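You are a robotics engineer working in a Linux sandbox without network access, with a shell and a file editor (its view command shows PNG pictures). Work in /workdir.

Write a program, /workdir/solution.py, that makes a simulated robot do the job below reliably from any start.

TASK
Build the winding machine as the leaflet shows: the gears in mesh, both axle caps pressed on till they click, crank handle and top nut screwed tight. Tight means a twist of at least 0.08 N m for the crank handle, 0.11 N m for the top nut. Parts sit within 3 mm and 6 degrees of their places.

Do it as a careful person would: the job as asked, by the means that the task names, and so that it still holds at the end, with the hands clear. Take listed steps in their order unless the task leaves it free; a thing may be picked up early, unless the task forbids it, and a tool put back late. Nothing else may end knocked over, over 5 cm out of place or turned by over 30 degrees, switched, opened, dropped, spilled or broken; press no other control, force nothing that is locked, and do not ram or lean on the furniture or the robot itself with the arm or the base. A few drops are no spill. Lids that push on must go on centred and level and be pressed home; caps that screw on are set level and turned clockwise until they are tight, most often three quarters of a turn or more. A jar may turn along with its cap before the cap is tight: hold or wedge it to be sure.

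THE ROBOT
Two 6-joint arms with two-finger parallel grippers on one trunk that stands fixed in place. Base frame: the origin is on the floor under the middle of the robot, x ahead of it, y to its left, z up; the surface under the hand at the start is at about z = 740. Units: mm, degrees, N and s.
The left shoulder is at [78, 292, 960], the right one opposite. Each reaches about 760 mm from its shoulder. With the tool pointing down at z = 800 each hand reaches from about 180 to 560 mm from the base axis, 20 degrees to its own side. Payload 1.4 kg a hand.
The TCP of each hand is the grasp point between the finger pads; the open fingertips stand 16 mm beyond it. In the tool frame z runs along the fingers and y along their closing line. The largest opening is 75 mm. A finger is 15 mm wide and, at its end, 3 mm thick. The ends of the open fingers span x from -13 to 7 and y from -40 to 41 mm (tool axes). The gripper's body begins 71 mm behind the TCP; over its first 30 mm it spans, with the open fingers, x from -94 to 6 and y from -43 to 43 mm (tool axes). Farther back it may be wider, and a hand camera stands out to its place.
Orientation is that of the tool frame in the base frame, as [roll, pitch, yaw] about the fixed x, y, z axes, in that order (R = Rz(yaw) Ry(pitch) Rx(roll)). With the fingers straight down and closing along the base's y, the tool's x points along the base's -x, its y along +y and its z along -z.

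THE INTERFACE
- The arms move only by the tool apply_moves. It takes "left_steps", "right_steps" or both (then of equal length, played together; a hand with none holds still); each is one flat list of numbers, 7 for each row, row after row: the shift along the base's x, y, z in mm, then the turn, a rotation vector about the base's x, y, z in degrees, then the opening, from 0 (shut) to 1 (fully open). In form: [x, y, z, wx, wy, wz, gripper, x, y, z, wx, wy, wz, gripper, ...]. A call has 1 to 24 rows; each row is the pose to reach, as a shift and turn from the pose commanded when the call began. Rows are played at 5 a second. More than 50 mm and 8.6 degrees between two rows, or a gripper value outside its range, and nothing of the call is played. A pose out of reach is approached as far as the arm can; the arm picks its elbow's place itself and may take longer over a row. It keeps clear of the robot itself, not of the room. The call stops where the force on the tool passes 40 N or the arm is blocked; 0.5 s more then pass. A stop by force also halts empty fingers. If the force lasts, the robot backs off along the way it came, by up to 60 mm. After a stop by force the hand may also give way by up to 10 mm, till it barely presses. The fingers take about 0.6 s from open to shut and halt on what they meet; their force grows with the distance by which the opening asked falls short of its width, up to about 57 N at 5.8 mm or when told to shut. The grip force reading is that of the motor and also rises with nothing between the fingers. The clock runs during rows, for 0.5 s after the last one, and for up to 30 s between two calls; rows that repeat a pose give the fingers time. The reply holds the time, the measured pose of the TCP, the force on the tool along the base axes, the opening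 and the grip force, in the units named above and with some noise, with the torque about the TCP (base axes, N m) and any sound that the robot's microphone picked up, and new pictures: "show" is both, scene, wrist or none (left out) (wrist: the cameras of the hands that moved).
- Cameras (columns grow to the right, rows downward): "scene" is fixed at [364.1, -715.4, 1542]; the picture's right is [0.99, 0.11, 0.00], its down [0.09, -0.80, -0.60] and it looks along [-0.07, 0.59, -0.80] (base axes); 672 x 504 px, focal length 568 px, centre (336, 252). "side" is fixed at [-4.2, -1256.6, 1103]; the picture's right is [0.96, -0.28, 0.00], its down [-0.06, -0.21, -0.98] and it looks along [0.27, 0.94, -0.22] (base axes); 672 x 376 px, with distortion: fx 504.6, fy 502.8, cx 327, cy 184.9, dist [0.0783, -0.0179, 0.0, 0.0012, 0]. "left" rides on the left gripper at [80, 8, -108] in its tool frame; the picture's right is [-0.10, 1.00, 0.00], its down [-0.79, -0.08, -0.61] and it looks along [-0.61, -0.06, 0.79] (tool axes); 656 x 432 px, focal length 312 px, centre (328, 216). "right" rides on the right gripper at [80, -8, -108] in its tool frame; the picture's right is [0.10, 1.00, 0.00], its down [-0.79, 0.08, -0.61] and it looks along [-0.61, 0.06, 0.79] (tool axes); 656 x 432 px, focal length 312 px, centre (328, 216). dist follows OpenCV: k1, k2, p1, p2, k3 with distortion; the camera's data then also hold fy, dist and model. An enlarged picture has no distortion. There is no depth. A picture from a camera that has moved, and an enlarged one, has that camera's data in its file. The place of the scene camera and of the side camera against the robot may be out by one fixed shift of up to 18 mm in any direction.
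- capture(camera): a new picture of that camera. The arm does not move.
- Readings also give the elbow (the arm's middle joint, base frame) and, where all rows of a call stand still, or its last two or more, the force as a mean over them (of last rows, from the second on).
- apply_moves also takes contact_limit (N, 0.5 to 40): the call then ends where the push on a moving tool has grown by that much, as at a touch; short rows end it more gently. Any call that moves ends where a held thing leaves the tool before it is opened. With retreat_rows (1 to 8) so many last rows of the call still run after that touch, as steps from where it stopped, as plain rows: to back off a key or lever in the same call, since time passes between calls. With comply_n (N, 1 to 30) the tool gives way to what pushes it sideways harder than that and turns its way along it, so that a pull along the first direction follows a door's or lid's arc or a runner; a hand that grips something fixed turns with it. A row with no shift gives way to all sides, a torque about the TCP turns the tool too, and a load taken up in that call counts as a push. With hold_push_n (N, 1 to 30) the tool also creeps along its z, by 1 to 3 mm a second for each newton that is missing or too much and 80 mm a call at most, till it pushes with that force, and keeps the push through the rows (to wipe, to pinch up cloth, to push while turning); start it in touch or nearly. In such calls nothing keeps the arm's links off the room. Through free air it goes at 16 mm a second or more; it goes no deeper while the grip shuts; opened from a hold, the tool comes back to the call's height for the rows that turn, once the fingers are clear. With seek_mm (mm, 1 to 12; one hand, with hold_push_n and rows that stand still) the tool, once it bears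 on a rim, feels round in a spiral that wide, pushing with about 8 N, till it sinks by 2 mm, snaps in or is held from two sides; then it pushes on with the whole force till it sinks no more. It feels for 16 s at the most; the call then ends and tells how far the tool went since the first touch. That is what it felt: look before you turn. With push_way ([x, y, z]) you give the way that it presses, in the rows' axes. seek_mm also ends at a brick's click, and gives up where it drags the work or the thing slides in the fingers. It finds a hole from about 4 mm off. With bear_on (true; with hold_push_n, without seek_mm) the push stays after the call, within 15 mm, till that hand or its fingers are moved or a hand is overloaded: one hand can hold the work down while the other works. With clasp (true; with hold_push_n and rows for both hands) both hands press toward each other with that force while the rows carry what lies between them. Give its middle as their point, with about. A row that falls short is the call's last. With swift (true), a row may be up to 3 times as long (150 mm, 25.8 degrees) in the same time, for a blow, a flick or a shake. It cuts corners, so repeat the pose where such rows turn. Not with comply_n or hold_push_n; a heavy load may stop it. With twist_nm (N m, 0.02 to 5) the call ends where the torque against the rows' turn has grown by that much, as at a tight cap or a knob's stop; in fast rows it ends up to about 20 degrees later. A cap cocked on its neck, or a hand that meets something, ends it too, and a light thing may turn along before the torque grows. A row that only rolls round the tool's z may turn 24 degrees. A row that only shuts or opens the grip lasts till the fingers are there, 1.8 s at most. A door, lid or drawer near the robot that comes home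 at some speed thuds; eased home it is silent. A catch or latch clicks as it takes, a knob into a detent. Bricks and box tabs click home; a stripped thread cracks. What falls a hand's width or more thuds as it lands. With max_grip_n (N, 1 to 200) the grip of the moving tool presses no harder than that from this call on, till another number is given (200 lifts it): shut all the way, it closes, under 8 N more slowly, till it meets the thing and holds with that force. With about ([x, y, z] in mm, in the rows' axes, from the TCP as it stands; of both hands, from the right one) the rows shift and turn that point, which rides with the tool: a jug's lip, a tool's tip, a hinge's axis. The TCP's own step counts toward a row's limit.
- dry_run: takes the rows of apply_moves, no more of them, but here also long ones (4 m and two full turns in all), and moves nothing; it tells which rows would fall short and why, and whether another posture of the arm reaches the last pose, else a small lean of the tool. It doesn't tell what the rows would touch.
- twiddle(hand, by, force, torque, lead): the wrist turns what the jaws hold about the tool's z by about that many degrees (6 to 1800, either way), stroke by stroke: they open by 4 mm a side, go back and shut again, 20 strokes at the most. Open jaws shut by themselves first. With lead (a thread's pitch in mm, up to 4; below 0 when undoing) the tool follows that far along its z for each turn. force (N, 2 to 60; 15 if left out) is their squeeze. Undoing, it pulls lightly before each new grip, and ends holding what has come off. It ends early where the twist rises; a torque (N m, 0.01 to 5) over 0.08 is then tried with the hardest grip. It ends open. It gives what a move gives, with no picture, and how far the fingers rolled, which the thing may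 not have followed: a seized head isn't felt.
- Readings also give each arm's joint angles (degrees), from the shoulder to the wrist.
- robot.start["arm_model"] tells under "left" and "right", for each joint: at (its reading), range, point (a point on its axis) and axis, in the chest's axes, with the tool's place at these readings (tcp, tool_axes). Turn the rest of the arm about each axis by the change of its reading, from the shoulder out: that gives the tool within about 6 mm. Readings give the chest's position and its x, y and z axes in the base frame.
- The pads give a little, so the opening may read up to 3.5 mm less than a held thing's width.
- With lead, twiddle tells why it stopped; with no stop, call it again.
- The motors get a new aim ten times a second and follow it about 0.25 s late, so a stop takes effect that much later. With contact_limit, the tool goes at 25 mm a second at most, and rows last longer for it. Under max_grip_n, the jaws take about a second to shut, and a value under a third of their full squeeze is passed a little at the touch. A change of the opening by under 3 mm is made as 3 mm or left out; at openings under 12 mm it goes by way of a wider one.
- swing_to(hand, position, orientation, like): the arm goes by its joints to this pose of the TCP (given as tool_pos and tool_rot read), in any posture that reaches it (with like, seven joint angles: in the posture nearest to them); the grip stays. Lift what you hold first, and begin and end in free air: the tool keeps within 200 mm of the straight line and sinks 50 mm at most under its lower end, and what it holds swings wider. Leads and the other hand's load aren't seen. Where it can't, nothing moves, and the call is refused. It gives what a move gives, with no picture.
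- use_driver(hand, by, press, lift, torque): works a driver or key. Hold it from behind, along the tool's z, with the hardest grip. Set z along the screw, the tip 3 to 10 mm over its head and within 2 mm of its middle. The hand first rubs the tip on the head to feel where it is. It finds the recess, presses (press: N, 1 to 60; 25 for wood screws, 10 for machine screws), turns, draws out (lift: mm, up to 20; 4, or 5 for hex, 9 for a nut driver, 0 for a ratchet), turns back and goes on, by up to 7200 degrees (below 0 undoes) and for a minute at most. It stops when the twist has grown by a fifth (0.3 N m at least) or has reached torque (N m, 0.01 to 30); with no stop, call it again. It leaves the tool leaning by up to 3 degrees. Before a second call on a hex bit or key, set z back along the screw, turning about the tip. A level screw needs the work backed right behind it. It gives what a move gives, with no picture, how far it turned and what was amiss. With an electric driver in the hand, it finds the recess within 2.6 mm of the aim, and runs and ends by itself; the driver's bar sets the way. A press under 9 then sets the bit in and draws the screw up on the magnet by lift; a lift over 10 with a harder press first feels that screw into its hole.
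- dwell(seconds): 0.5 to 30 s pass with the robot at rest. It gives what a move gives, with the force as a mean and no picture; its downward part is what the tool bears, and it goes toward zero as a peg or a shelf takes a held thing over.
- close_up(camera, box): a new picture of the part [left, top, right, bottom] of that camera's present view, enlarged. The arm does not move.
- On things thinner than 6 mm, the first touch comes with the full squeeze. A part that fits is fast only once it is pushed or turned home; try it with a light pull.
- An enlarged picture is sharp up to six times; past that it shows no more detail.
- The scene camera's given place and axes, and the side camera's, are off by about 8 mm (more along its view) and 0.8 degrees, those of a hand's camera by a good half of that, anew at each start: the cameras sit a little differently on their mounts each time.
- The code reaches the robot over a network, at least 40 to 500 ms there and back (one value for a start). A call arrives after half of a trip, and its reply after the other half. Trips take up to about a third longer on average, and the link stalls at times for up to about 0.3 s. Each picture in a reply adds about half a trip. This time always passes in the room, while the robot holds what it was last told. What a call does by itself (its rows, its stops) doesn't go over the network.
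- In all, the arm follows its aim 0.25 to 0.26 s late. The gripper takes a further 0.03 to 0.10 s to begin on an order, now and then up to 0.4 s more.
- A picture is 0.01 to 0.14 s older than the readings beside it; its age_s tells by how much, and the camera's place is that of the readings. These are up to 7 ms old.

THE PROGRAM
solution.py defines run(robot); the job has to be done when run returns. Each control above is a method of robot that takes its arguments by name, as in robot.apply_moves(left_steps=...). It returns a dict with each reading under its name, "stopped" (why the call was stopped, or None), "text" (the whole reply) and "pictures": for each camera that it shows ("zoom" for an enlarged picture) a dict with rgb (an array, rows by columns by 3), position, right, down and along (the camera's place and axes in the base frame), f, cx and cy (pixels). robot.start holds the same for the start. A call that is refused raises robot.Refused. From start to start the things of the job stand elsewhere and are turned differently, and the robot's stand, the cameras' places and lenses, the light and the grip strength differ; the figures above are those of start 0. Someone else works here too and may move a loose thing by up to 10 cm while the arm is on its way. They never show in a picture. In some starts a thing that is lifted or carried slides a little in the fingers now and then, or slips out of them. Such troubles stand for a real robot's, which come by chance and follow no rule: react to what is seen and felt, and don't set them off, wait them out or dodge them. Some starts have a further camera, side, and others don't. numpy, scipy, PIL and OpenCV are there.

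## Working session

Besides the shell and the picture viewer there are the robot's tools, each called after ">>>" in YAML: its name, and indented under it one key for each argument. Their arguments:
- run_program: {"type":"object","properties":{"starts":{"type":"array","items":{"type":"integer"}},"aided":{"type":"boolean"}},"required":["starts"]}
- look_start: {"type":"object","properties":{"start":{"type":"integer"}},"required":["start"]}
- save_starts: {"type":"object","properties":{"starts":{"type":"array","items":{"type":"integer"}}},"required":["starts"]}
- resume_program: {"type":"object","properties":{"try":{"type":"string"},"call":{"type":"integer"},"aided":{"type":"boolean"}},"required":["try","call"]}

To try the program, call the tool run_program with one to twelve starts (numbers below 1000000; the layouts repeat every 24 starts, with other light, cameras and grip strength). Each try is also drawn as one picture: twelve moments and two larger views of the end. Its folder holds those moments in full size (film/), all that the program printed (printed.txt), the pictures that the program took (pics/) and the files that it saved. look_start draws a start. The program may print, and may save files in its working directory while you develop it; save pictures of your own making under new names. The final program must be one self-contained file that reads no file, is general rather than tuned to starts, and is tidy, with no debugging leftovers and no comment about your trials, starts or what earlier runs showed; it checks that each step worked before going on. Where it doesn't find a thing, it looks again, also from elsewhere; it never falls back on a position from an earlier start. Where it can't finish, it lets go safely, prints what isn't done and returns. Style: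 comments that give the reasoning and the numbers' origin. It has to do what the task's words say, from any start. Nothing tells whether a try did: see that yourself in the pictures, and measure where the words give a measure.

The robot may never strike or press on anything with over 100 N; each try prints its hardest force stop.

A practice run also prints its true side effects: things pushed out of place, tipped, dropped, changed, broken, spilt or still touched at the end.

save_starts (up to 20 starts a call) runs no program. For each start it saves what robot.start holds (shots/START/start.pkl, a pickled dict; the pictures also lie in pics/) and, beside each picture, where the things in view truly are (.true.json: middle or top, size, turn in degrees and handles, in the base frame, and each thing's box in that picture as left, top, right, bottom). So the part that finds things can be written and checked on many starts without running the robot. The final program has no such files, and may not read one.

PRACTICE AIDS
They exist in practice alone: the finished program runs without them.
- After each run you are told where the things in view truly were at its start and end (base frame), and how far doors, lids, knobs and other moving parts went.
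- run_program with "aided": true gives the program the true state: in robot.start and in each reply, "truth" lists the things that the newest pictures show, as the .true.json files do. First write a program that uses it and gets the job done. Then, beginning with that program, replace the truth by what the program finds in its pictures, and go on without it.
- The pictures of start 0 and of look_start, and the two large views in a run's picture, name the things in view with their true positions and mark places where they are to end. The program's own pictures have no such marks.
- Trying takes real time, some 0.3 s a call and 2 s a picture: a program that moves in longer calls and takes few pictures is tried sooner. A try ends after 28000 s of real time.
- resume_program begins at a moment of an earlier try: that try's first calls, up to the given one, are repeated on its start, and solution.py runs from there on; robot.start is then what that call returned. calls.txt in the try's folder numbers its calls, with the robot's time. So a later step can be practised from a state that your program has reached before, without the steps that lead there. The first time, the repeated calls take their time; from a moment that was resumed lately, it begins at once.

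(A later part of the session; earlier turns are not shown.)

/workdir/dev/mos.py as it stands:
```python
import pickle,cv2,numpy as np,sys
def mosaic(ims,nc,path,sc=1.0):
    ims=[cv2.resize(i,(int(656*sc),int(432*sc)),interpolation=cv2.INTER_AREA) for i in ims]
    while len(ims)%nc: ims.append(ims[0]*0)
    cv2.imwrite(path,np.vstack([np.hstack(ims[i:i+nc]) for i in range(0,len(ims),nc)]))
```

```bash
cd /workdir; grep -n "" runs/059_start116/log.txt | tail -90 | cut -c1-220; cat mm.py | head -50; cat dev/pc.py
```

```text
292:   454 l ing core f1278 sc 0.62 d [ 0.2 -0.1  0.2 -0.  -0.  -0. ] 0.2s
293: 454 find winding core -> 
294:   458 l ing core f767 sc 0.32 0.41 d [0. 0. 0. 0. 0. 0.] FAILED
295:TROUBLE 458 the winding core is not where it was ['build:129', 'obtain:234', 'take:110', 'see:89', '__init__:20']
296:At the winding core: the winding core is not where it was.
297:rect base 0.5417536 [ 452. -148.] 68.00000000000001
298:flips [(0.23, -0.04), (0.79, 0.81)]
299:   468 r base     f537 sc 0.81 d [-0.1  0.4 -0.1 -0.1  0.   0. ] 0.6s
300:   470 r base     f503 sc 0.81 d [ 1.8  0.5  0.4 -0.1  0.2  0. ] 0.3s
301:   471 r dle gear f1509 sc 0.67 d [ 0.1  0.  -0.1  0.   0.1 -0.1] 1.4s
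302:   474 l ing core f1281 sc 0.61 d [ 0.2 -0.3  0.1  0.1  0.   0. ] 0.2s
303: 474 find winding core -> 
304:   480 l ing core f758 sc 0.30 0.39 d [0. 0. 0. 0. 0. 0.] FAILED
305:TROUBLE 480 the winding core is not where it was ['build:129', 'obtain:234', 'take:110', 'see:89', '__init__:20']
306:At the winding core: the winding core is not where it was.
307:rect base 0.6025916 [ 468. -132.] 64.0
308:flips [(0.26, 0.02), (0.77, 0.65), (0.23, -0.03), (0.78, 0.77)]
309:   490 r base     f540 sc 0.83 d [-0.  -0.  -0.2 -0.  -0.   0. ] 0.8s
310:   492 r base     f505 sc 0.84 d [-0.9  0.4  0.2 -0.1 -0.1  0.2] 0.3s
311:   493 r dle gear f1511 sc 0.65 d [ 0.2  0.  -0.2  0.   0.   0.1] 1.5s
312:   496 l ing core f1278 sc 0.60 d [-1.  -0.5 -0.2  0.1 -0.1 -0.1] 0.2s
313: 496 find winding core -> 
314:   501 l ing core f736 sc 0.36 0.40 d [0. 0. 0. 0. 0. 0.] FAILED
315:TROUBLE 501 the winding core is not where it was ['build:129', 'obtain:234', 'take:110', 'see:89', '__init__:20']
316:At the winding core: the winding core is not where it was.
317:rect base 0.5858918 [ 468. -136.] 64.0
318:flips [(0.27, 0.04), (0.78, 0.66), (0.29, 0.08), (0.76, 0.74)]
319:   511 r base     f539 sc 0.85 d [ 0.  -0.1 -0.2 -0.   0.   0. ] 0.8s
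320:   513 r base     f506 sc 0.83 d [-0.1  0.8  0.5 -0.1  0.   0.1] 0.3s
321:   514 r dle gear f1520 sc 0.68 d [ 0.1  0.  -0.1  0.  -0.1  0.2] 1.5s
322:   517 l ing core f1269 sc 0.61 d [ 0.1 -0.2  0.2 -0.   0.   0. ] 0.2s
323: 517 find winding core -> 
324:   523 l ing core f736 sc 0.32 0.39 d [0. 0. 0. 0. 0. 0.] FAILED
325:TROUBLE 523 the winding core is not where it was ['build:129', 'obtain:234', 'take:110', 'see:89', '__init__:20']
326:At the winding core: the winding core is not where it was.
327:rect base 0.56162786 [ 456. -148.] 72.0
328:flips [(0.25, 0.0), (0.79, 0.81)]
329:   533 r base     f544 sc 0.86 d [ 0.1 -0.1 -0.5 -0.1 -0.  -0. ] 0.6s
330:   535 r base     f504 sc 0.83 d [ 1.6  1.   0.7 -0.1  0.2  0. ] 0.2s
331:   536 r dle gear f1511 sc 0.64 d [ 0.2  0.1 -0.2  0.   0.4 -0.3] 1.5s
332:   539 l ing core f1277 sc 0.61 d [ 0.2 -0.3  0.   0.   0.   0. ] 0.3s
333: 539 find winding core -> 
334:   543 l ing core f760 sc 0.34 0.41 d [0. 0. 0. 0. 0. 0.] FAILED
335:TROUBLE 543 the winding core is not where it was ['build:129', 'obtain:234', 'take:110', 'see:89', '__init__:20']
336:At the winding core: the winding core is not where it was.
337:rect base 0.56190765 [ 456. -148.] 72.0
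338:flips [(0.24, -0.03), (0.77, 0.8)]
339:   553 r base     f546 sc 0.85 d [ 0.   0.1 -0.5 -0.1 -0.  -0. ] 0.8s
340:   555 r base     f506 sc 0.82 d [ 1.   0.8  0.7 -0.1  0.1  0. ] 0.3s
341:   556 r dle gear f1516 sc 0.66 d [ 0.2  0.  -0.2  0.   0.1 -0. ] 1.5s
342:   559 l ing core f1277 sc 0.61 d [-0.5 -0.1  0.1  0.  -0.  -0. ] 0.3s
343: 559 find winding core -> 
344:   565 l ing core f770 sc 0.31 0.39 d [0. 0. 0. 0. 0. 0.] FAILED
345:TROUBLE 565 the winding core is not where it was ['build:129', 'obtain:234', 'take:110', 'see:89', '__init__:20']
346:At the winding core: the winding core is not where it was.
347:rect base 0.5985197 [ 468. -136.] 64.0
348:flips [(0.27, 0.04), (0.79, 0.65), (0.29, 0.07), (0.79, 0.73)]
349:   575 r base     f542 sc 0.85 d [ 0.  -0.3 -0.3 -0.  -0.  -0. ] 0.9s
350:   577 r base     f502 sc 0.82 d [ 0.7  0.9  0.7 -0.1  0.1  0.1] 0.3s
351:   578 r dle gear f1510 sc 0.67 d [ 0.1  0.  -0.2  0.  -0.1  0.2] 1.6s
352:   581 l ing core f1271 sc 0.60 d [ 0.7 -0.3 -0.1  0.1 -0.  -0.1] 0.2s
353: 581 find winding core -> 
354:   586 l ing core f774 sc 0.36 0.43 d [ 2.4  0.3  1.9  7.5 -0.7 -0.1] 0.5s
355: 586 take left winding core 33.0 -> 0.00
356:   590 l ing core f1262 sc 0.61 d [ 1.1 -2.6 -2.2 -2.9 -2.9 -6.2] 0.3s
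357: 590 find winding core -> 
358:   595 l ing core f744 sc 0.38 0.43 d [ 0.7 -0.3  1.   9.6 -0.2 -0.1] 0.5s
359: 595 take left winding core 33.0 -> 0.00
360:   599 l ing core f1263 sc 0.61 d [ 0.1 -1.5 -0.9 -3.6 -4.3 -7.6] 0.2s
361: 599 find winding core -> 
362:   604 l ing core f779 sc 0.32 0.40 d [0. 0. 0. 0. 0. 0.] FAILED
363:TROUBLE 604 the winding core is not where it was ['build:129', 'obtain:234', 'take:110', 'see:89', '__init__:20']
364:At the winding core: the winding core is not where it was.
365:TROUBLE 609 the left arm fell 28 mm short ['recover:64', 'free_hands:61', 'lift:136', 'rise:201', 'line:195', 'follow:166']
366:FOLLOW 609 the left arm fell 28 mm short from [  -9.92   58.91   53.09   74.39   40.29 -100.22] to [  -9.92   58.73   37.07   90.59   40.29 -100.22] at [  -9.88   58.82   37.5    84.1    40.23 -100.2 ] [-9.9, 58.8, 0
367:At the winding core: the left arm fell 28 mm short.
368:TROUBLE 609 the winding core could not be fitted ['build:140']
369:Traceback (most recent call last):
370:  File "/workdir/dev/rig.py", line 89, in run
371:    try: f(robot)
372:         ~^^^^^^^
373:  File "solution.py", line 20, in run
374:    whole(w)
375:    ~~~~~^^^
376:  File "/workdir/dev/rig.py", line 70, in whole
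377:    print('=====',st[0]);w.build(*st)
378:                         ~~~~~~~^^^^^
379:  File "/workdir/src/l_run.py", line 140, in build
380:    raise Trouble(f"the {name} could not be fitted")
381:a_math.Trouble: the winding core could not be fitted
import sys,glob,cv2,numpy as np;sys.path.insert(0,'/workdir/dev')
from mos import mosaic
fs=[]
for a in sys.argv[1:]:
    r,s,n=a.split('_');fs+=sorted(glob.glob(f'/workdir/runs/{int(r):03d}_start{s}/d{int(n[:4] if n[:4].isdigit() else "".join(c for c in n if c.isdigit())):04d}{"".join(c for c in n if c.isalpha())}*.jpg'))[-1:]
ims=[cv2.imread(f) for f in fs]
mosaic([np.clip(i*max(min(2.2,110/i.mean()),1),0,255).astype('uint8') for i in ims],min(3,len(fs)) if len(fs)!=4 else 2,'/workdir/v/m.jpg',.72 if len(fs)>4 else .9)
"""raw pictures by call number: pc.py RUN_START call call ..."""
import sys,glob,cv2,numpy as np;sys.path.insert(0,'/workdir/dev')
from mos import mosaic
r,s=sys.argv[1].split('_');d=f'/workdir/runs/{int(r):03d}_start{s}/'
nums=sorted(int(f.split('/')[-1].split('_')[0]) for f in glob.glob(d+'pics/*_zoom.png'))
calls=[int(l.split()[0]) for l in open(d+'calls.txt') if 'close_up' in l]
m=dict(zip(calls,nums));fs=[]
for a in sys.argv[2:]:
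    c=min(m,key=lambda k:abs(k-int(a)));fs.append(f'{d}pics/{m[c]:03d}_zoom.png');print(c,fs[-1])
ims=[cv2.imread(f) for f in fs]
mosaic([np.clip(i*max(min(2.2,110/i.mean()),1),0,255).astype('uint8') for i in ims],min(3,len(fs)) if len(fs)!=4 else 2,'/workdir/v/m.jpg',.72 if len(fs)>4 else .9)
```

```bash
cd /workdir; cat src/h_hands.py src/g_sight.py
```

```text
from g_sight import *

# ---------------------------------------------------------------- going, taking, fitting and letting go

SLID = spread((2.5, 1, 2.5), (3, 7, 4))  # how far a part may have slid in the fingers, in the tool's axes
SHOVED = spread((6, 6, 0.01), (0.01, 0.01, 3))  # how far the base may have been shifted unnoticed
NUDGED = spread((6, 6, 2), (5, 5, 10))  # the same for a loose part
OVER_FINGERS = np.array([0, -0.28, 0.96])  # a camera's line of sight that passes well over the fingertips


def bite(part):
    """How far a foot has to sink to be past the chamfers; the guide's flat foot can also tip into its socket."""
    return 3.5 if part.shape is GUIDE else 1.6


class Lost(Trouble):
    """A thing is not where it was last seen."""

    def __init__(self, thing):
        super().__init__(f"the {thing.name} is not where it was")
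        self.thing = thing


class Hands(Sight):
    carrier = None  # the gear that the present step's seat turns with
    last_grasp = None

    def other(self, arm):
        return self.arms["left" if arm.hand == "right" else "right"]

    def go(self, arm, T):
        if not arm.synced:
            arm.sync()
        arm.watching = False
        # Fast moves stray by up to 15 mm, so a tighter way is taken slowly.
        for margin, pace in ((22, 45), (9, 12)):
            way = find_way(self.scene(), arm, self.other(arm), arm.joints_for(T), margin)
            if way:
                for q in way:
                    arm.travel(q, pace)
                return
        raise Trouble(f"there is no clear way for the {arm.hand} arm")

    def park(self, arm):
        rest = tool([270, 400 * SIDE[arm.hand], 970])
        if np.linalg.norm(arm.pose[:3, 3] - rest[:3, 3]) > 40:
            self.go(arm, rest)

    def view(self, arm, point, distance, yaw=None, lean=10, past=(), across=None, coming=()):
        """Goes where the camera has the point well over the fingertips, near this yaw and lean if it can.
        It looks past these things and across this direction, and keeps off the other arm's coming poses."""
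        yaws, leans = (a.ravel() for a in np.meshgrid(YAWS[::2], np.arange(-10, 81, 15)))
        Ts = np.array([tool([0, 0, 0], *angles) for angles in zip(yaws, leans)])
        C = Ts @ arm.mount
        rays = C[:, :3, :3] @ OVER_FINGERS
        Ts[:, :3, 3] = point - C[:, :3, 3] - rays * distance
        yaw = heading(arm.pose[:3, 1]) - 90 if yaw is None else yaw
        scene = self.scene()
        extra = (wrap(yaws - yaw) / 25) ** 2 + ((leans - lean) / 12) ** 2 + np.maximum(40 - scene.headroom(Ts, 75), 0)
        # A line of sight that grazes the robot's platform leaves what lies just nearer hidden.
        extra += np.maximum(40 - off_platform(point - rays * np.arange(80, 200, 20)[:, None, None]).min(0), 0) / 2
        other = self.other(arm)
        for busy in [other.q] + [other.solve(T) for T in coming]:
            extra += [0 if apart(arm, q, other, busy) > 35 else np.inf for q in arm.solve(Ts)]
        for thing in past:
            back = inv(thing.pose)
            extra += 30 * thing.shape.hides(apply(back, point - rays * distance), apply(back, point))
        if across is not None:
            extra += 30 * (rays @ unit(across)) ** 4
        best = Options(scene, arm, Ts, 75, (-15, 10), extra).best()[1]
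        try:
            if best is not None:
                self.go(arm, best)
        except Trouble:
            return False
        return best is not None

    def watch(self, arm, point):
        """Has the other hand's camera join in each check, from another side: one camera tells depth poorly."""
        other = self.other(arm)
        past = [t for t in self.things.values() if t.known and t not in (arm.held, self.carrier, self.base)]
        hand = Thing(None, "hand", Fingers())
        hand.local, hand.shape.gap = pose(point + 20 * UP - arm.held.pose[:3, 3]) @ arm.pose, arm.gap
        across, coming = point - arm.camera.pose[:3, 3], [hand.local, raised(hand.local, -35)]
        other.watching = self.view(other, point, 300, -70 * SIDE[other.hand], 25, past + [hand], across, coming)

    def see(self, arm, thing, moved, points=None):
        if not self.look(arm, thing, moved, points):
            raise Lost(thing)

    def base_around(self, near):
        """The base's axles and the edges around this point of it."""
        corners = apply(self.base.pose, BASE.corners)
        close = (np.linalg.norm((corners - near)[:, :2], axis=1) < 80) & (corners[:, 2] < near[2] + 30)
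        return corners[close & (corners[:, 2] > TABLE + 10)]

    def see_base(self, arm, near):
        if not self.look(arm, self.base, SHOVED, self.base_around(near)):
            self.see(arm, self.base, SHOVED)

    # -- taking and letting go

    def take(self, arm, part, G, width):
        """Takes the part with this grasp, looking at it anew on the way down."""
        planned = part.pose @ G
        self.last_grasp = arm, planned[:3, :3]
        self.park(self.other(arm))
        arm.grip(opening(G, width) + 12)
        self.go(arm, approach(planned, 35))
        self.see(arm, part, NUDGED)
        if not part.shape.period:
            G = spin(twist(inv(part.pose) @ planned @ inv(G))) @ G
        if np.abs(gap6(part.pose @ G, planned, PAD) * [1, 1, 1, 1, 1, 0.4]).max() > 6:
            return False
        arm.line(approach(part.pose @ G, 18), about=PAD)
        arm.grip(opening(G, width))
        self.see(arm, part, NUDGED)
        arm.line(arm.dipped(part.pose @ G, -3, PAD), pace=7, about=PAD)
        self.see(arm, part, NUDGED)
        arm.trim(part.pose @ G, PAD, 0.7)
        arm.dip(gap6(arm.pose, part.pose @ G, PAD)[2], PAD)
        self.clasp(arm, part, width)
        arm.rise(self.engaged(part) + 8, 5)
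        self.lift(arm, 25)
        self.see(arm, part, SLID)
        return True

    def lift(self, arm, mm):
        """Raises the hand; one that is low by the robot's platform first comes out from under it."""
        P = apply(arm.pose, hand_corners(arm.gap))
        if arm.held:
            P = np.vstack([P, apply(arm.held.pose, arm.held.shape.corners)])
        out = EDGE + 8 - P[P[:, 2] < PLATFORM[0, 2], 0].min(initial=np.inf)
        if out > 0 and arm.pose[2, 3] < TABLE + 50:
            arm.line(pose([out, 0, 4]) @ arm.pose, 5, free=False)
        arm.rise(mm, 10)

    def engaged(self, part):
        """How deep the part's foot is on an axle or in a socket."""
        P, foot = self.scene(part).points, part.pose[:3, 3]
        near = np.linalg.norm((P - foot)[:, :2], axis=1) < (20 if part.shape is GUIDE else 4.5)
        return P[near, 2].max(initial=foot[2]) - foot[2]

    def clasp(self, arm, part, width, newtons=45.0):
        before = arm.gap
        arm.grip(0, newtons)
        # The pads give by up to 3.5 mm.
        gap = arm.gap
        if not -4.5 < gap - width < 3:
            arm.grip(before)
            raise Trouble(f"the fingers closed to {gap:.0f} mm on the {part.name}")
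        # Closing pads bring a part to their middle and lay its axis flat between them.
        local = inv(arm.pose) @ part.pose
        part.hand_to(arm, spread((0.7, 0.5, 0.6), (1.5, 2, 1.5)))
        pinch, flat = apply(local, part.shape.mid), np.zeros(3)
        if abs(local[1, 2]) < 0.8:
            pinch = pinch + local[:3, 2] * ((PAD - pinch) @ local[:3, 2])
            flat = rvec(tip_onto(local[:3, 2], local[:3, 2] * [1, 0, 1]))
        part.local, arm.held = nudge(local, np.r_[0, -pinch[1], 0, flat], pinch), part

    def let_go(self, arm, parent):
        part = arm.held
        arm.grip(arm.gap + OPEN + 2)
        part.hand_to(parent, spread(0.6, 1.5))
        arm.held = None
        arm.loosen(0.25 ** 2)

    # -- fitting

    def fitted(self, arm, seat, period=0, near=None, guided=False):
        """The tool's pose that has the held part on the seat, turned as little as its fit allows. A part
        pivots easily between the pads, so once an axle guides it the hand need not lean after it."""
        local, now = arm.held.local, inv(seat) @ (arm.pose if near is None else near)
        if guided:
            upright = tip_onto(local[:3, 2] * [1, 0, 1], now[2, :3] * [1, 0, 1])
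            local = nudge(local, np.r_[0, 0, 0, rvec(upright)], PAD)
        yaw = twist(now @ local)
        return seat @ spin(period * round(yaw / period) if period else yaw) @ inv(local)

    def offset(self, part, seat):
        """The part's foot in the seat's frame."""
        return (inv(seat) @ part.pose)[:3, 3]

    def check(self, arm, seat, touched=True):
        """Looks at the held part and at the base; contact may have bent the arm and rocked the base."""
        if touched:
            arm.loosen(0.2 ** 2)
            arm.held.loosen(spread(0.2, (0.5, 1.5, 0.7)))
            self.base.loosen(spread((0.25, 0.25, 0.01), (0.01, 0.01, 0.15)))
        if self.carrier:
            self.carrier.loosen(spread(0.05, (0.2, 0.2, 0.3 + 1.5 * touched)))
        part, other, seen = arm.held, self.other(arm), False
        shown = self.look(arm, part, SLID)
        around = self.base_around(apply(seat, [0, 0, self.offset(part, seat)[2]]))
        if other.watching:
            # That camera has not moved, so its pictures hold the base still and show what the work does.
            pic = self.zoom(other, np.vstack([apply(part.pose, part.shape.corners), around]))
            seen = self.measure(other, pic, self.base) or self.look(other, self.base, SHOVED)
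            if self.carrier:
                self.measure(other, pic, self.carrier)
            watched = self.measure(other, pic, part, SLID / 2 if shown else SLID)
            shown, seen = shown or watched, seen and watched
        if not shown:
            raise Lost(part)
        # One camera has to see both, since the two arms may differ by more than a fit allows.
        pic = self.zoom(arm, around, 8)
        if not (self.measure(arm, pic, self.base, None if seen else SHOVED) or seen):
            self.see(arm, self.base, SHOVED)
        if self.carrier:
            self.measure(arm, pic, self.carrier)

    def sunk(self, part, seat, height):
        """Whether the part's foot has gone into the opening at this height over the seat."""
        x, y, z = self.offset(part, seat())
        if z < height - bite(part) and np.hypot(x, y) > 4:
            raise Trouble(f"the {part.name} has gone down beside its place")
        return z < height - bite(part)

    def enter(self, arm, seat, height, depth, period=0, near=None, guided=False):
        """Takes the held part's foot straight down through a roomy opening at this height over the seat.
        seat is a function, since each picture betters what is known of it."""
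        part = arm.held
        for rise in (12, 4):
            arm.line(raised(self.fitted(arm, seat(), period, near), height + rise), rise, part.local[:3, 3])
            self.check(arm, seat(), False)
        level = raised(self.fitted(arm, seat(), period, near), self.offset(part, seat())[2])
        arm.trim(level, part.local[:3, 3], 0.4, rolling=period > 0)
        self.lower(arm, seat, height - depth, period, 2.5, False)
        if not self.sunk(part, seat, height):
            self.ease(arm, seat, height, period, guided)
            self.lower(arm, seat, min(height - depth, self.offset(part, seat())[2]), period, 2.5, False)

    def ease(self, arm, seat, height, period=0, guided=False):
        """The same for a tight opening, from 2.5 mm over it: aims with the wrist and dips by the shoulder.
        A part that stays on the rim is rubbed in, but for the handle, under which the gear would turn."""
        part = arm.held

        def over():
            return self.offset(part, seat())[2] - height

        def goal():
            return raised(self.fitted(arm, seat(), period, guided=guided), height)

        for attempt in range(4):
            if self.sunk(part, seat, height):
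                return
            if attempt or not 0.7 < over() < 4.5:
                touched = guided or over() < 1
                arm.line(arm.dipped(goal(), -2.5, part.local[:3, 3]), 2.5, part.local[:3, 3], free=not touched)
                self.check(arm, seat(), touched)
            arm.trim(goal(), part.local[:3, 3], 0.22, rolling=period > 0)
            arm.dip(over() + bite(part) + 1.9, part.local[:3, 3])
            self.check(arm, seat())
            if part.shape is not HANDLE and not self.sunk(part, seat, height):
                arm.rub(part.local[:3, 3], 1.5 if guided else 0.7, 5 if period == 180 else 1.5 * (period > 0))
                self.check(arm, seat())
        if not self.sunk(part, seat, height):
            raise Trouble(f"the {part.name} does not go on")

    def lower(self, arm, seat, height, period=0, pace=6.0, guided=True):
        """Slides the held part down and tells how high over the seat it then is."""
        arm.line(raised(self.fitted(arm, seat(), period, guided=guided), height), pace, PAD, free=False)
        self.check(arm, seat())
        return self.offset(arm.held, seat())[2]

    def slide(self, arm, seat, heights, period=0, pace=6.0, guided=True):
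        """The same in stages, so that a part that binds is rubbed free before it drags the base along."""
        for height in heights:
            for _ in range(3):
                if self.lower(arm, seat, height, period, pace, guided) < height + 6:
                    break
                arm.rub(arm.held.local[:3, 3], 1.5, 0)
                self.check(arm, seat())
                if self.offset(arm.held, seat())[2] < height + 6:
                    break
            else:
                raise Trouble(f"the {arm.held.name} binds on its axle")

    def leave(self, arm, seat, rise):
        """Lets the part slide the rest of its way, and tells how high over its seat it stays."""
        part, other = arm.held, self.other(arm)
        where = inv(seat()) @ part.pose
        self.let_go(arm, self.base)
        # An arm that has pressed reads too low.
        part.local = raised(part.local, max(-where[2, 3], 0))
        arm.rise(rise)
        height = self.height(other if other.watching else arm, part, seat, heading(where[:3, 0]), where[2, 3])
        self.park(other)
        return height

    def pick(self, arm, part, places, cov):
        """Puts the part at the one of these places on the base where it shows best; gives that picture and score."""
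        pic = self.zoom(arm, np.vstack([apply(T, part.shape.corners[::3]) for T in places]))
        tries = []
        for T in places:
            part.put(inv(self.base.pose) @ T, cov, self.base)
            tries.append((self.match(arm, pic, part).score, part.local))
        score, part.local = max(tries, key=lambda t: t[0])
        return pic, score

    def height(self, arm, part, seat, yaw, up_to):
        """Finds a part that rests on its axle somewhere between its seat and this height."""
        self.see_base(arm, seat()[:3, 3])
        places = [raised(seat(), z) @ spin(yaw) for z in np.arange(0, max(up_to, 0) + 3, 4)]
        # The handle's seat gives way, since the gear turns.
        side = 2.5 if part.shape is HANDLE else 0.3
        if not self.measure(arm, self.pick(arm, part, places, spread((side, side, 1.5), (1, 1, 4)))[0], part):
            raise Lost(part)
        return self.offset(part, seat())[2]
from f_plan import *

# ---------------------------------------------------------------- following known things with the hands' cameras

FOUND = 0.42  # share of a shape's edges that a picture must show; fits in a wrong place stay near 0.25
Match = collections.namedtuple("Match", "score edges pose lesson")  # the pose is in the camera's frame


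class Sight:
    def __init__(self, robot):
        self.robot, self.belief = robot, Belief()
        self.arms = {hand: Arm(robot, hand, self.belief) for hand in SIDE}
        self.things = {name: Thing(self.belief, name, shape) for name, shape in KIT.items()}
        self.base, self.leaflet, self.random = self.things["base"], None, np.random.default_rng(0)
        lens = robot.start["pictures"]["left"]
        self.focal, self.frame = lens["f"], np.array(lens["rgb"].shape[1::-1], float)

    def scene(self, *skip):
        return Scene(self.things.values(), self.leaflet, skip)

    def zoom(self, arm, points, margin=6.0):
        """A picture enlarged as far as it still shows these points with a margin in mm."""
        P = apply(inv(arm.camera.pose), points)
        P[:, 2] = np.maximum(P[:, 2], 30)
        u, border = self.frame / 2 + self.focal * P[:, :2] / P[:, 2:], margin * self.focal / P[:, 2].mean()
        lo, hi = np.clip(u.min(0) - border, 0, self.frame), np.clip(u.max(0) + border, 0, self.frame)
        half = np.clip(((hi - lo) / self.frame).max(), 1 / 6, 1) * self.frame / 2
        mid = np.clip((lo + hi) / 2, half, self.frame - half)
        return arm.picture(np.clip(np.r_[mid - half, mid + half], 0, np.tile(self.frame, 2)))

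    def hiders(self, arm, thing):
        """What may stand between this arm's camera and the thing, with poses in the camera's frame."""
        if thing is arm.fingers:
            return []
        back = inv(arm.camera.pose)
        others = [a.fingers for a in self.arms.values()] + [t for t in self.things.values() if t.known]
        # A board that is known a little too high would hide edges of what rests on it. The guide stands in one.
        boards = [o for o in others if SLABS.get(o.shape) == 6 and thing.shape is not GUIDE]
        under = [o for o in boards if np.all(np.abs(apply(inv(o.pose), thing.mid)[:2]) < o.shape.hi[:2])]
        return [(o.shape, back @ o.pose) for o in others if o is not thing and o not in under]

    def match(self, arm, pic, thing):
        """Fits the thing from where it is expected and, the more it is in doubt, from more places around."""
        T0, J, S = thing.seen_from(arm.camera)
        shape, others = thing.shape, self.hiders(arm, thing)
        mid, axis = apply(T0, shape.mid), T0[:3, 2]
        level = np.eye(3) - np.outer(axis, axis) * (shape.period == 0)
        doubt = (np.sqrt(np.linalg.eigvalsh(S[:3, :3])[-1])
                 + np.radians(np.sqrt(np.linalg.eigvalsh(level @ S[3:, 3:] @ level)[-1])) * shape.radius * 0.6)
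        random, root = np.random.default_rng(0), np.linalg.cholesky(S)
        starts = [T0] + [nudge(T0, root @ random.normal(size=6), mid) for _ in range(int(min(doubt / 1.2, 14)))]
        if shape.period and axis @ S[3:, 3:] @ axis > (shape.period / 5) ** 2:
            starts += [T0 @ spin(shape.period * share) for share in np.arange(-2, 4) / 6 if share]
        coarse = [mm for mm in (12, 7, 4, 2.5) if mm < max(2.6, 3.5 * doubt)]
        fits = sorted((fit(shape, T, pic, T0, S, others, coarse) for T in starts), key=lambda f: -f[1] * min(f[3], 40))
        T, score, C, count = max((fit(shape, f[0], pic, T0, S, others, (1.5, 0.8, 0.5)) for f in fits[:2]),
                                 key=lambda f: f[1] * min(f[3], 40))
        if thing is self.base:
            # Its long sides fit as well a little farther along; what stands on it does not.
            score = min(score, 2 * self.fittings(arm, pic, thing, T) - 0.5)
        # Of a held part the fingers hide much, and it is sought only where it should be.
        enough = 22 if isinstance(thing.parent, Arm) else 40
        return Match(score * min(count / enough, 1), count, T, (J, S, gap6(T, T0, shape.mid), C))

    def fittings(self, arm, pic, slab, T):
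        """The share that shows of the edges of what stands on a slab, at this pose in the camera's frame:
        about 0.75 if the pose is right and 0.3 if not. Gear teeth are left out, since they may have turned."""
        parts = [(t.shape, T @ t.local) for t in self.things.values() if t.parent is slab]
        hands = [(t.shape, inv(arm.camera.pose) @ t.pose) for a in self.arms.values() for t in (a.fingers, a.held) if t]
        hiders = [(slab.shape, T)] + hands + parts
        fits = [fit(shape, P, pic, P, spread(0.7, 0.2), [h for h in hiders if h[1] is not P], (1.5, 0.8))
                for shape, P in [(Shape(*slab.shape.solids[1:]), T.copy())] + parts if shape not in (LARGE, IDLER)]
        return np.average([f[1] for f in fits] + [0.5], weights=[min(f[3], 60) * f[1] for f in fits] + [5])

    def measure(self, arm, pic, thing, moved=None):
        """Learns from the picture where the thing is, and tells whether it was there. With moved (a
        covariance) it also tries whether the thing has shifted by about that much since it was last seen."""
        def retry(loose, doubt):
            loose.loosen(doubt)
            again = self.match(arm, pic, thing)
            if again.score > max(found.score + 0.05 * (1 + (thing is self.base)), FOUND):
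                return again
            loose.loosen(-doubt)
            return found

        found = self.match(arm, pic, thing)
        if moved is not None and not (thing is self.base and found.score > 0.75):
            found = retry(thing, moved)
        # Now and then an arm is some millimetres farther off than the filter thinks.
        if thing is self.base and found.score < 0.6:
            found = retry(arm, 0.6 ** 2)
        # A held part is sought only where it should be; seen edge-on, it shows few of its edges.
        seen = found.score > (0.33 if thing is arm.held else FOUND)
        if seen:
            self.belief.learn(*found.lesson)
            if thing.parent is None and thing.shape not in SLABS:
                self.settle(thing)
        return seen

    def settle(self, part):
        """A loose part touches what it rests on, which tells its height better than its size in a picture."""
        P = apply(part.pose, np.vstack([part.shape.corners, [0, 0, 0]]))
        ground = self.scene(part).ground(P + 0.3 * (P - part.mid))
        low = P[P[:, 2].argmin()]
        if np.ptp(ground) == 0 and abs(ground[0] - low[2]) < 8:
            J = part.slopes(low)[2:3]
            prior = J @ self.belief.P @ J.T
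            share = prior[0] / (prior[0] + 1.0 ** 2)
            self.belief.learn(J, prior, share * (ground[0] - low[2]), prior * (1 - share))

    def look(self, arm, thing, moved=None, points=None):
        margin = 6 + 2 * np.sqrt(thing.seen_from(arm.camera)[2][:2, :2].trace())
        pic = self.zoom(arm, apply(thing.pose, thing.shape.corners) if points is None else points, margin)
        return self.measure(arm, pic, thing, moved)
```

```bash
cd /workdir; ls runs/059_start116/ | grep -i core; python3 mm.py 59_116_458core 59_116_454core 59_116_586core 59_116_595core
```

```text
d0070core.jpg
d0411core.jpg
d0415core.jpg
d0432core.jpg
d0438core.jpg
d0454core.jpg
d0458core.jpg
d0474core.jpg
d0480core.jpg
d0496core.jpg
d0501core.jpg
d0517core.jpg
d0523core.jpg
d0539core.jpg
d0543core.jpg
d0559core.jpg
d0565core.jpg
d0581core.jpg
d0586core.jpg
d0590core.jpg
d0595core.jpg
d0599core.jpg
d0604core.jpg
```

View /workdir/v/m.jpg

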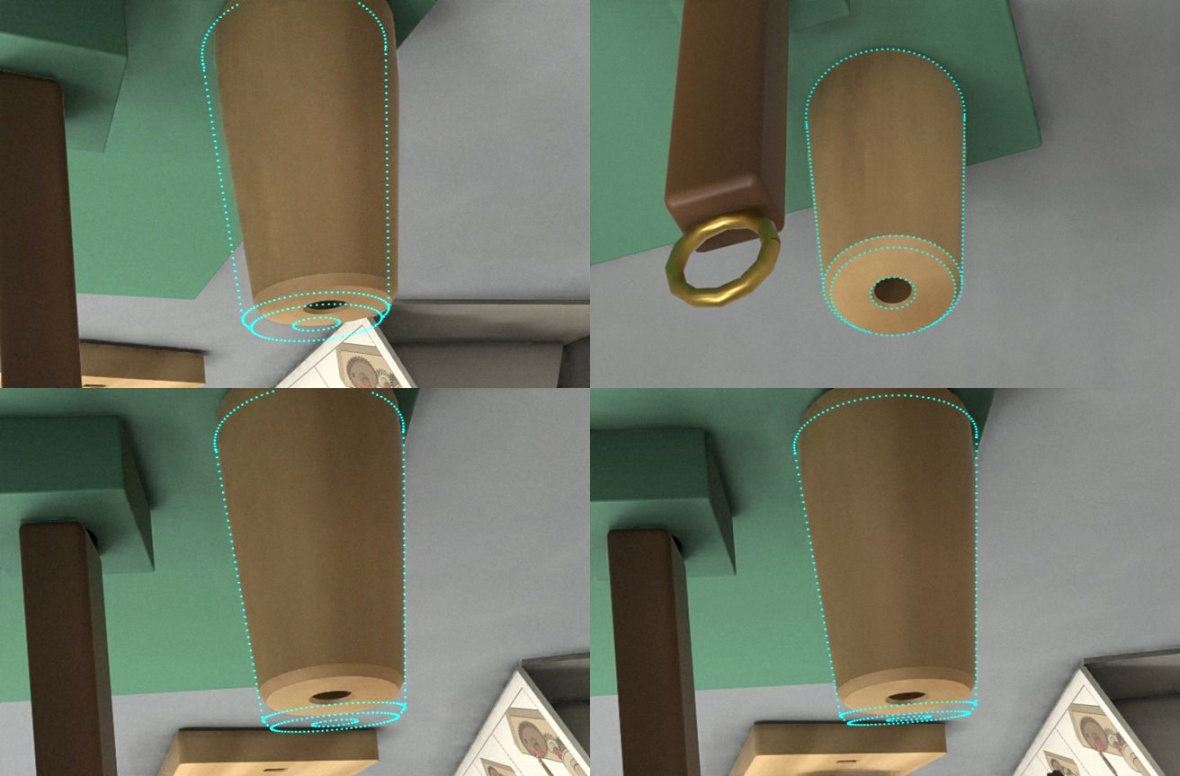

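```bash
cd /workdir; sed -n 262,296p runs/059_start116/log.txt | cut -c1-250; ls runs/059_start116/*.pkl; cat dev/rig.py; cat src/e_parts.py
```

```text
   398 l dle gear f559 sc 0.72 d [ 0.   0.1  0.  -0.1  0.4 -0.2] 0.0s
 398 lower left 5.0 90.0 -> 6.17
   401 r base     f1150 sc 0.76 d [ 0. -0. -0.  0. -0. -0.] 0.2s
   402 r rn plate f1836 sc 0.66 d [ 0.4 -0.2  0.1 -0.  -0.1 -0. ] 0.4s
 403 leave left 85.0 -> -0.19
   TRUE yarn plate: in base [-45.69   0.16] foot 43.0 top 59.0 yaw 140.0 tilt 0 base [454.0, -144.0] -113.0 0
== checkpoint 403  t=685 real=1427 cpu=127
===== winding core
   407 r base     f507 sc 0.80 d [ 0.1  0.3  0.2 -0.1  0.1  0.1] 0.3s
   408 r dle gear f1518 sc 0.68 d [ 0.3  0.1 -0.2  0.   0.2 -0.2] 1.1s
   411 l ing core f1276 sc 0.60 d [ 4.1 -5.4 -4.7  0.4  0.   0. ] 0.2s
 411 find winding core -> 
   415 l ing core f751 sc 0.33 0.39 d [0. 0. 0. 0. 0. 0.] FAILED
TROUBLE 415 the winding core is not where it was ['build:129', 'obtain:234', 'take:110', 'see:89', '__init__:20']
At the winding core: the winding core is not where it was.
rect base 0.55776584 [ 456. -148.] 72.0
flips [(0.25, 0.01), (0.77, 0.8)]
   426 r base     f547 sc 0.85 d [-0.   0.2 -0.6 -0.1 -0.   0. ] 0.8s
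   428 r base     f500 sc 0.82 d [-0.1  0.8  0.6 -0.1  0.   0.1] 0.2s
   429 r dle gear f1507 sc 0.62 d [ 0.3  0.1 -0.2  0.1  0.3 -0.1] 1.4s
   432 l ing core f1277 sc 0.60 d [-0.5 -1.  -0.3  0.2  0.   0. ] 0.2s
 432 find winding core -> 
   438 l ing core f770 sc 0.31 0.38 d [0. 0. 0. 0. 0. 0.] FAILED
TROUBLE 438 the winding core is not where it was ['build:129', 'obtain:234', 'take:110', 'see:89', '__init__:20']
At the winding core: the winding core is not where it was.
rect base 0.53480023 [ 452. -148.] 68.00000000000001
flips [(0.23, -0.04), (0.78, 0.81)]
   448 r base     f536 sc 0.81 d [-0.2  0.5 -0.2 -0.1  0.   0.1] 0.8s
   450 r base     f502 sc 0.82 d [ 1.9  0.3  0.3 -0.1  0.2 -0. ] 0.2s
   451 r dle gear f1507 sc 0.67 d [ 0.2 -0.  -0.2  0.  -0.1  0.1] 1.2s
   454 l ing core f1278 sc 0.62 d [ 0.2 -0.1  0.2 -0.  -0.  -0. ] 0.2s
 454 find winding core -> 
   458 l ing core f767 sc 0.32 0.41 d [0. 0. 0. 0. 0. 0.] FAILED
TROUBLE 458 the winding core is not where it was ['build:129', 'obtain:234', 'take:110', 'see:89', '__init__:20']
At the winding core: the winding core is not where it was.
runs/059_start116/cp139.pkl
runs/059_start116/cp195.pkl
runs/059_start116/cp247.pkl
runs/059_start116/cp296.pkl
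runs/059_start116/cp343.pkl
runs/059_start116/cp403.pkl
runs/059_start116/cp78.pkl
runs/059_start116/log.pkl
"""practice harness: truth seeding, logging, checkpoints"""
import sys,glob,importlib;sys.path.insert(0,'/workdir/src')
top=importlib.import_module(sorted(glob.glob('/workdir/src/?_*.py'))[-1].split('/')[-1][:-3])
globals().update({k:v for k,v in vars(top).items() if not k.startswith('__')})
import pickle,time,io,traceback,g_sight,b_shape
np.set_printoptions(precision=2,suppress=True,linewidth=190)
NAMES={'machine base':'base','gear board':'right board','machine parts board':'left board','axle cap':'first cap','axle cap2':'second cap'}
def truth(r):
    d={}
    for t in r.get('truth',[]):
        n=t['name'];n=n+'2' if NAMES.get(n,n) in d else n;d[NAMES.get(n,n)]=t
    return d
class Bot:
    def __init__(s,robot,n=0): s.r=robot;s.n=n;s.start=robot.start;s.Refused=robot.Refused;s.last=robot.start;s.truth=truth(robot.start)
    def __getattr__(s,k):
        def f(**a):
            r=getattr(s.r,k)(**a);s.n+=1
            if 'time_s' in r: s.last=r
            s.truth.update(truth(r))
            for l in r['text'].splitlines():
                if 'sound' in l or 'heard' in l or 'short' in l or 'reach' in l or 'clear' in l: print('   ##',s.n,l[:150])
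            if r.get('stopped'): print('   ## stop',s.n,r['stopped'][:150])
            return r
        return f
def draw(pic,items,others=()):
    im=pic.rgb[:,:,::-1].copy()
    for i,(sh,T) in enumerate(items):
        P,V=visible_edges(sh,T,pic,[x for j,x in enumerate(items) if j!=i and not isinstance(sh,Fingers)]+list(others),spacing=6)
        for u in pic.pixels(P): cv2.circle(im,tuple(np.rint(u*16).astype(int)),9,[(255,255,0),(255,0,255),(0,255,255),(255,128,0)][i%4],-1,cv2.LINE_AA,4)
    return im
LOG=[];VERB=[1]
_match=Sight.match;_measure=Sight.measure
def match(s,arm,pic,t,*a,**k):
    r=_match(s,arm,pic,t,*a,**k);s._m.append(r);return r
def measure(s,arm,pic,t,*a,**k):
    s._m=[];T0=t.seen_from(arm.camera)[0];c=time.process_time();ok=_measure(s,arm,pic,t,*a,**k);c=time.process_time()-c
    T=t.seen_from(arm.camera)[0];d=gap6(T,T0,t.shape.mid);n=s.robot.n
    if VERB[0]: print(f'   {n} {arm.hand[0]} {t.name[-8:]:8s} f{pic.f:.0f} sc',*[f'{m[0]:.2f}' for m in s._m],'d',np.round(d,1),f'{c:.1f}s' if ok else 'FAILED')
    cv2.imwrite(f'd{n:04d}{t.name[-4:].strip()}.jpg',draw(pic,[(t.shape,T)],s.hiders(arm,t)),[1,85])
    LOG.append(dict(n=n,name=t.name,hand=arm.hand,jpg=cv2.imencode('.jpg',pic.rgb,[1,97])[1],f=pic.f,c=pic.centre,T=T,T0=T0,cam=arm.camera.pose,gap=arm.gap,tool=inv(arm.camera.local),q=arm.q,way=arm.way,held=t.parent is arm,W=t.pose,score=max(m[0] for m in s._m),ok=ok,
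       all={o.name:o.pose for o in s.things.values() if o.known}))
    s._m=[];return ok
Sight.match=match;Sight.measure=measure;Sight._m=[]
def seed(w,n,t):
    sh=KIT[n];c=np.array(t['centre']);R=rot([0,0,t['yaw']])
    if 'board' in n: c[2]=740+sh.mid[2]
    if n=="base": c[2]=740.6+sh.mid[2]
    w.things[n].put(pose(c-R@sh.mid,R),spread((1,1,.4),(1,1,1) if t['tilt']==0 else (12,12,3)) if sh not in SLABS else spread((1,1,.2),(.05,.05,.6)))
SHAPES={k:v for k,v in vars(top).items() if isinstance(v,Shape)}
class P(pickle.Pickler):
    def persistent_id(s,o):
        if isinstance(o,Bot): return 'robot'
        if isinstance(o,Shape): return next((k for k,v in SHAPES.items() if v is o),None)
def mark(w,name=''):
    P(open(f'cp{w.robot.n}.pkl','wb')).dump({k:v for k,v in w.__dict__.items() if k!='steps'});print(f'== checkpoint {w.robot.n} {name} t={w.robot.last["time_s"]:.0f} real={time.time()-T00:.0f} cpu={time.process_time():.0f}')
def restore(cls,robot,run,n,start='*'):
    bot=Bot(robot,n)
    class U(pickle.Unpickler):
        def persistent_load(s,k): return bot if k=='robot' else SHAPES[k]
    d=U(open(glob.glob(f'/workdir/runs/{run:03d}_start{start}/cp{n}.pkl')[0],'rb')).load()
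    return revive(cls,d)
def revive(cls,d):
    for a in d["arms"].values(): a.__dict__.setdefault("clicked",False)
    w=cls.__new__(cls);w.robot=None;w.__dict__.update(d);o=Steps.__init__;Steps.__init__=lambda s,r:None
    try: cls.__init__(w,w.robot or type('R',(),dict(Refused=Trouble)))
    finally: Steps.__init__=o
    w.__dict__.update(d);return w
def whole(w,first=0,last=10):
    for st in w.steps[first:last]:
        print('=====',st[0]);w.build(*st)
        try: rel(w,st[0])
        except KeyError: pass
        mark(w)
def rel(w,n):
    T=w.robot.truth;b=T['base'];t=T[n] if 'cap' not in n else min([T['first cap'],T['second cap']],key=lambda c:np.linalg.norm(w.things[n].mid-c['centre']));p=rot([0,0,-b['yaw']])@(np.array(t['centre'])-b['centre'])
    print(f'   TRUE {n}: in base',p[:2],'foot',t['foot_top_z'][0]-761,'top',t['foot_top_z'][1]-761,'yaw',wrap(t['yaw']-b['yaw']),'tilt',t['tilt'],'base',b['centre'][:2],b['yaw'],b['tilt'])
def trace(cls,*names):
    for n in names:
        def mk(f,n):
            def g(s,*a,**k):
                r=f(s,*a,**k);print(f' {s.robot.n} {n}',*[x.name if isinstance(x,Thing) else x.hand if isinstance(x,Arm) else f'{x:.1f}' for x in a if isinstance(x,(Thing,Arm,float,int))],'->',f'{r:.2f}' if isinstance(r,(float,bool,np.bool_)) else r if isinstance(r,np.ndarray) and r.ndim==1 else '');return r
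            return g
        setattr(cls,n,mk(getattr(cls,n),n))
T00=time.time()
def done(): pickle.dump(LOG,open('log.pkl','wb'))
def guarded(f):
    def run(robot):
        out=sys.stdout;sys.stdout=open('log.txt','w',buffering=1)
        try: f(robot)
        except BaseException as e:
            traceback.print_exc(file=sys.stdout);print('EXC',repr(e)[:200],[f'{x.name}:{x.lineno}' for x in traceback.extract_tb(e.__traceback__)[-5:]],file=out)
        finally: sys.stdout.flush();sys.stdout=out;done()
    return run

def layout(robot):
    from tr import things
    c=truth(robot.start)['base']['centre']
    return min(range(20),key=lambda s:np.linalg.norm(np.subtract(things(s)['machine base']['centre'],c)))
def compare(w):
    tr=w.robot.truth;out=[]
    for n,t in w.things.items():
        if not t.known: out.append(f'{n} MISSING');continue
        c=min([tr[k] for k in tr if k==n or ('cap' in k and 'cap' in n)],key=lambda c:np.linalg.norm(t.mid-c['centre']),default=None)
        if c is None: continue
        d=t.mid-c['centre'];out.append(f"{n[-7:]} {d[0]:.0f},{d[1]:.0f},{d[2]:.0f} t{angle(t.pose[:3,2],UP):.0f}/{c['tilt']}"+(f" y{wrap(heading(t.pose[:,0])-c['yaw'],360 if t.shape is LARGE else t.shape.period):.0f}" if t.shape.period else ''))
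    l=tr.get('machine leaflet')
    print('CMP',' | '.join(out),'| leaflet',w.leaflet[:2,3]-l['centre'][:2] if l and w.leaflet is not None else None)
_ov=Overview.__init__
def ov(s,pic,*a):
    _ov(s,pic,*a);im=pic.rgb[...,::-1]//2
    for k,c in dict(wood=(0,70,127),red=(0,0,127),brass=(0,127,127),green=(0,80,0),white=(127,0,127)).items(): im[s.masks[k]&s.clear]+=np.uint8(c)
    cv2.imwrite(f'd{BOT[0].n:04d}over.jpg',im)
Overview.__init__=ov
BOT=[None];_bi=Bot.__init__
def bi(s,*a): _bi(s,*a);BOT[0]=s
Bot.__init__=bi

_follow=Arm.follow
def follow(s,path,*a,**k):
    q=s.q
    try: _follow(s,path,*a,**k)
    except Stopped as e: print('FOLLOW',s.robot.n,e,'from',q,'to',path[-1],'at',s.q,s.reply[s.hand+'_joint angles'],s.pose[:3,3],s.reply[s.hand+'_force']);raise
Arm.follow=follow

_ti=Trouble.__init__
def ti(s,*a):
    _ti(s,*a);print('TROUBLE',BOT[0] and BOT[0].n,*a,[f'{x.name}:{x.lineno}' for x in traceback.extract_stack()[:-1] if 'src' in x.filename][-6:])
Trouble.__init__=ti
from d_arm import *

# ---------------------------------------------------------------- the kit, measured in enlarged pictures


def teeth(count, root, pitch):
    """A module 3 gear's outline, a tooth on its x axis; root and pitch are half a tooth's width there."""
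    r = 1.5 * count
    flank = [(np.sqrt((r - 3.75) ** 2 - root ** 2), root), (r - 1, pitch), (r + 1.2, 1.75), (r + 3, 0.75)]
    tooth = np.array([(x, -y) for x, y in flank] + flank[::-1])
    return np.vstack([tooth @ rot([0, 0, 360 * i / count])[:2, :2].T for i in range(count)])


def hub(radius, foot, top):
    return Lathe([(radius, foot), (radius, top - 1), (radius - 1, top)])


def bore(top):
    return Lathe([(4.2, 0), (4.2, top)], hole=True, smooth=[0])


DECK = 21.0
TALL_X, IDLER_X, LARGE_X, SOCKET_X = -46.0, -3.5, 75.0, -120.0
CRANK = 38.0  # from the large gear's axis to its brass insert


def axle(x, shoulder, top):
    return Lathe(np.array([(11, 0), (11, 2), (4, 2), (4, shoulder), (3, shoulder), (3, top - 0.8), (2.2, top)])
                 + [0, DECK], at=(x, 0))


BASE = Shape(Prism(rect(290, 130), 0.8, DECK), Prism(rect(8.6, 14.6), 0, DECK, (SOCKET_X, 0), True, [1], False),
             axle(TALL_X, 120, 129.5), axle(IDLER_X, 24, 33.5), axle(LARGE_X, 24, 33.5), period=360)
BOARD = Prism(rect(220, 280), 0, 6, posts=False)
RIGHT_BOARD = Shape(BOARD, Prism(rect(27, 27), 6, 18, (80, -30), rims=[1]), period=360)
LEFT_BOARD = Shape(BOARD, Prism(rect(30, 30), 6, 21, (-60, 60), rims=[1]), period=360)
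HOLDER = pose([-60, 60, 7]) @ spin(90)  # where the yarn guide stands on the left board
SLABS = {BASE: DECK, RIGHT_BOARD: 6.0, LEFT_BOARD: 6.0}  # what parts may rest on, and how thick it is
LARGE = Shape(Prism(teeth(36, 2.8, 2.36), 0, 10, posts=False), hub(14, 10, 22), bore(22),
              Lathe([(5.5, 9), (5.5, 10.1)], at=(CRANK, 0), smooth=[0]), period=10)
IDLER = Shape(Prism(teeth(16, 2.14, 2.35), 0, 10, posts=False), hub(12, 10, 22), bore(22), period=22.5)
SPINDLE = Shape(Prism(teeth(12, 1.93, 2.32), 0, 10, posts=False), hub(13.5, 10, 40.3),
                Prism(rect(17.7, 17.7), 40.3, 67.7), bore(68), period=90)
PLATE = Shape(Lathe([(45, 0.6), (45, 5.5), (19.35, 5.8), (19.35, 15.5)]),
              Prism(rect(18.7, 18.7), 0.6, 15.5, hole=True, posts=False), period=90)
CORE = Shape(Lathe([(18.4, 0.3), (19.7, 1.2), (15.45, 57.9), (13.85, 59.7)], smooth=[0]),
             Lathe([(4.95, 50), (4.95, 59.7)], hole=True, smooth=[0]),
             Prism(rect(20.5, 20.5), 0.3, 1.5, hole=True, rims=[], posts=False),
             Prism(rect(18.35, 18.35), 1.5, 14, hole=True, rims=[0], posts=False))
CAP = Shape(Lathe([(8.5, 0), (9, 1), (9, 11.35), (7.56, 13.4)], smooth=[1, 2]),
            Lathe([(3.2, 0), (3.2, 9)], hole=True, smooth=[1]))
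NUT = Shape(Lathe([(11.15, 0.2), (12.75, 1.85), (12.75, 14.1), (11.7, 16.3)], smooth=[2]),
            Lathe([(3.1, 0.2), (3.1, 12)], hole=True, smooth=[1]))
HANDLE = Shape(Lathe([(1.9, 0), (2.4, 0.6), (2.4, 8), (8.3, 8), (8.4, 14), (10.45, 30), (10.45, 51.2), (8, 57),
                      (0.3, 60)], smooth=[1, 4, 5, 6, 8]))
GUIDE = Shape(Bar(8, 14, 0, 17, 0.5), Bar(14, 17.9, 15, 89, 2), Eyelet(98.2, 8.75, 1.5), period=180)

KIT = {"base": BASE, "right board": RIGHT_BOARD, "left board": LEFT_BOARD, "spindle gear": SPINDLE, "idler gear": IDLER,
       "large gear": LARGE, "first cap": CAP, "second cap": CAP, "yarn plate": PLATE, "winding core": CORE,
       "top nut": NUT, "crank handle": HANDLE, "yarn guide": GUIDE}

# Where the fingers may take a part: how low on its axis their tips go, its width there, and the tool's
# yaws that meet flats (none for a round place).
GRIPS = {LARGE: [(12.3, 28, ())], IDLER: [(12.3, 24, ())], SPINDLE: [(55, 17.7, (0, 90, 180, 270)), (18, 27, ())],
         PLATE: [(7.9, 38.7, ())], CORE: [(40, 33, ()), (24, 35, ())], CAP: [(2.6, 18, ())],
         NUT: [(3, 25.5, ())], HANDLE: [(36, 20.6, ()), (28, 20.6, ())],
         GUIDE: [(70, 14, (90, 270)), (74, 20.5, (0, 180))]}
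# The same for a hand that passes a part on and has to leave its top free, with the height of the pads.
HOLDS = {IDLER: [(2, 53, ())], SPINDLE: [(24, 27, ())], CORE: [(14, 37.5, ())], CAP: [(3.5, 18, ())],
         NUT: [(4, 25.5, ())], HANDLE: [(20, 17.8, ())], GUIDE: [(32, 18, (0, 180)), (32, 14, (90, 270))]}
# Further holds near the ends, good enough to fetch a lying part out of a tight spot.
ENDS = {HANDLE: [(10, 16.7, ()), (48, 20.9, ())], CORE: [(48, 32.4, ())]}
```

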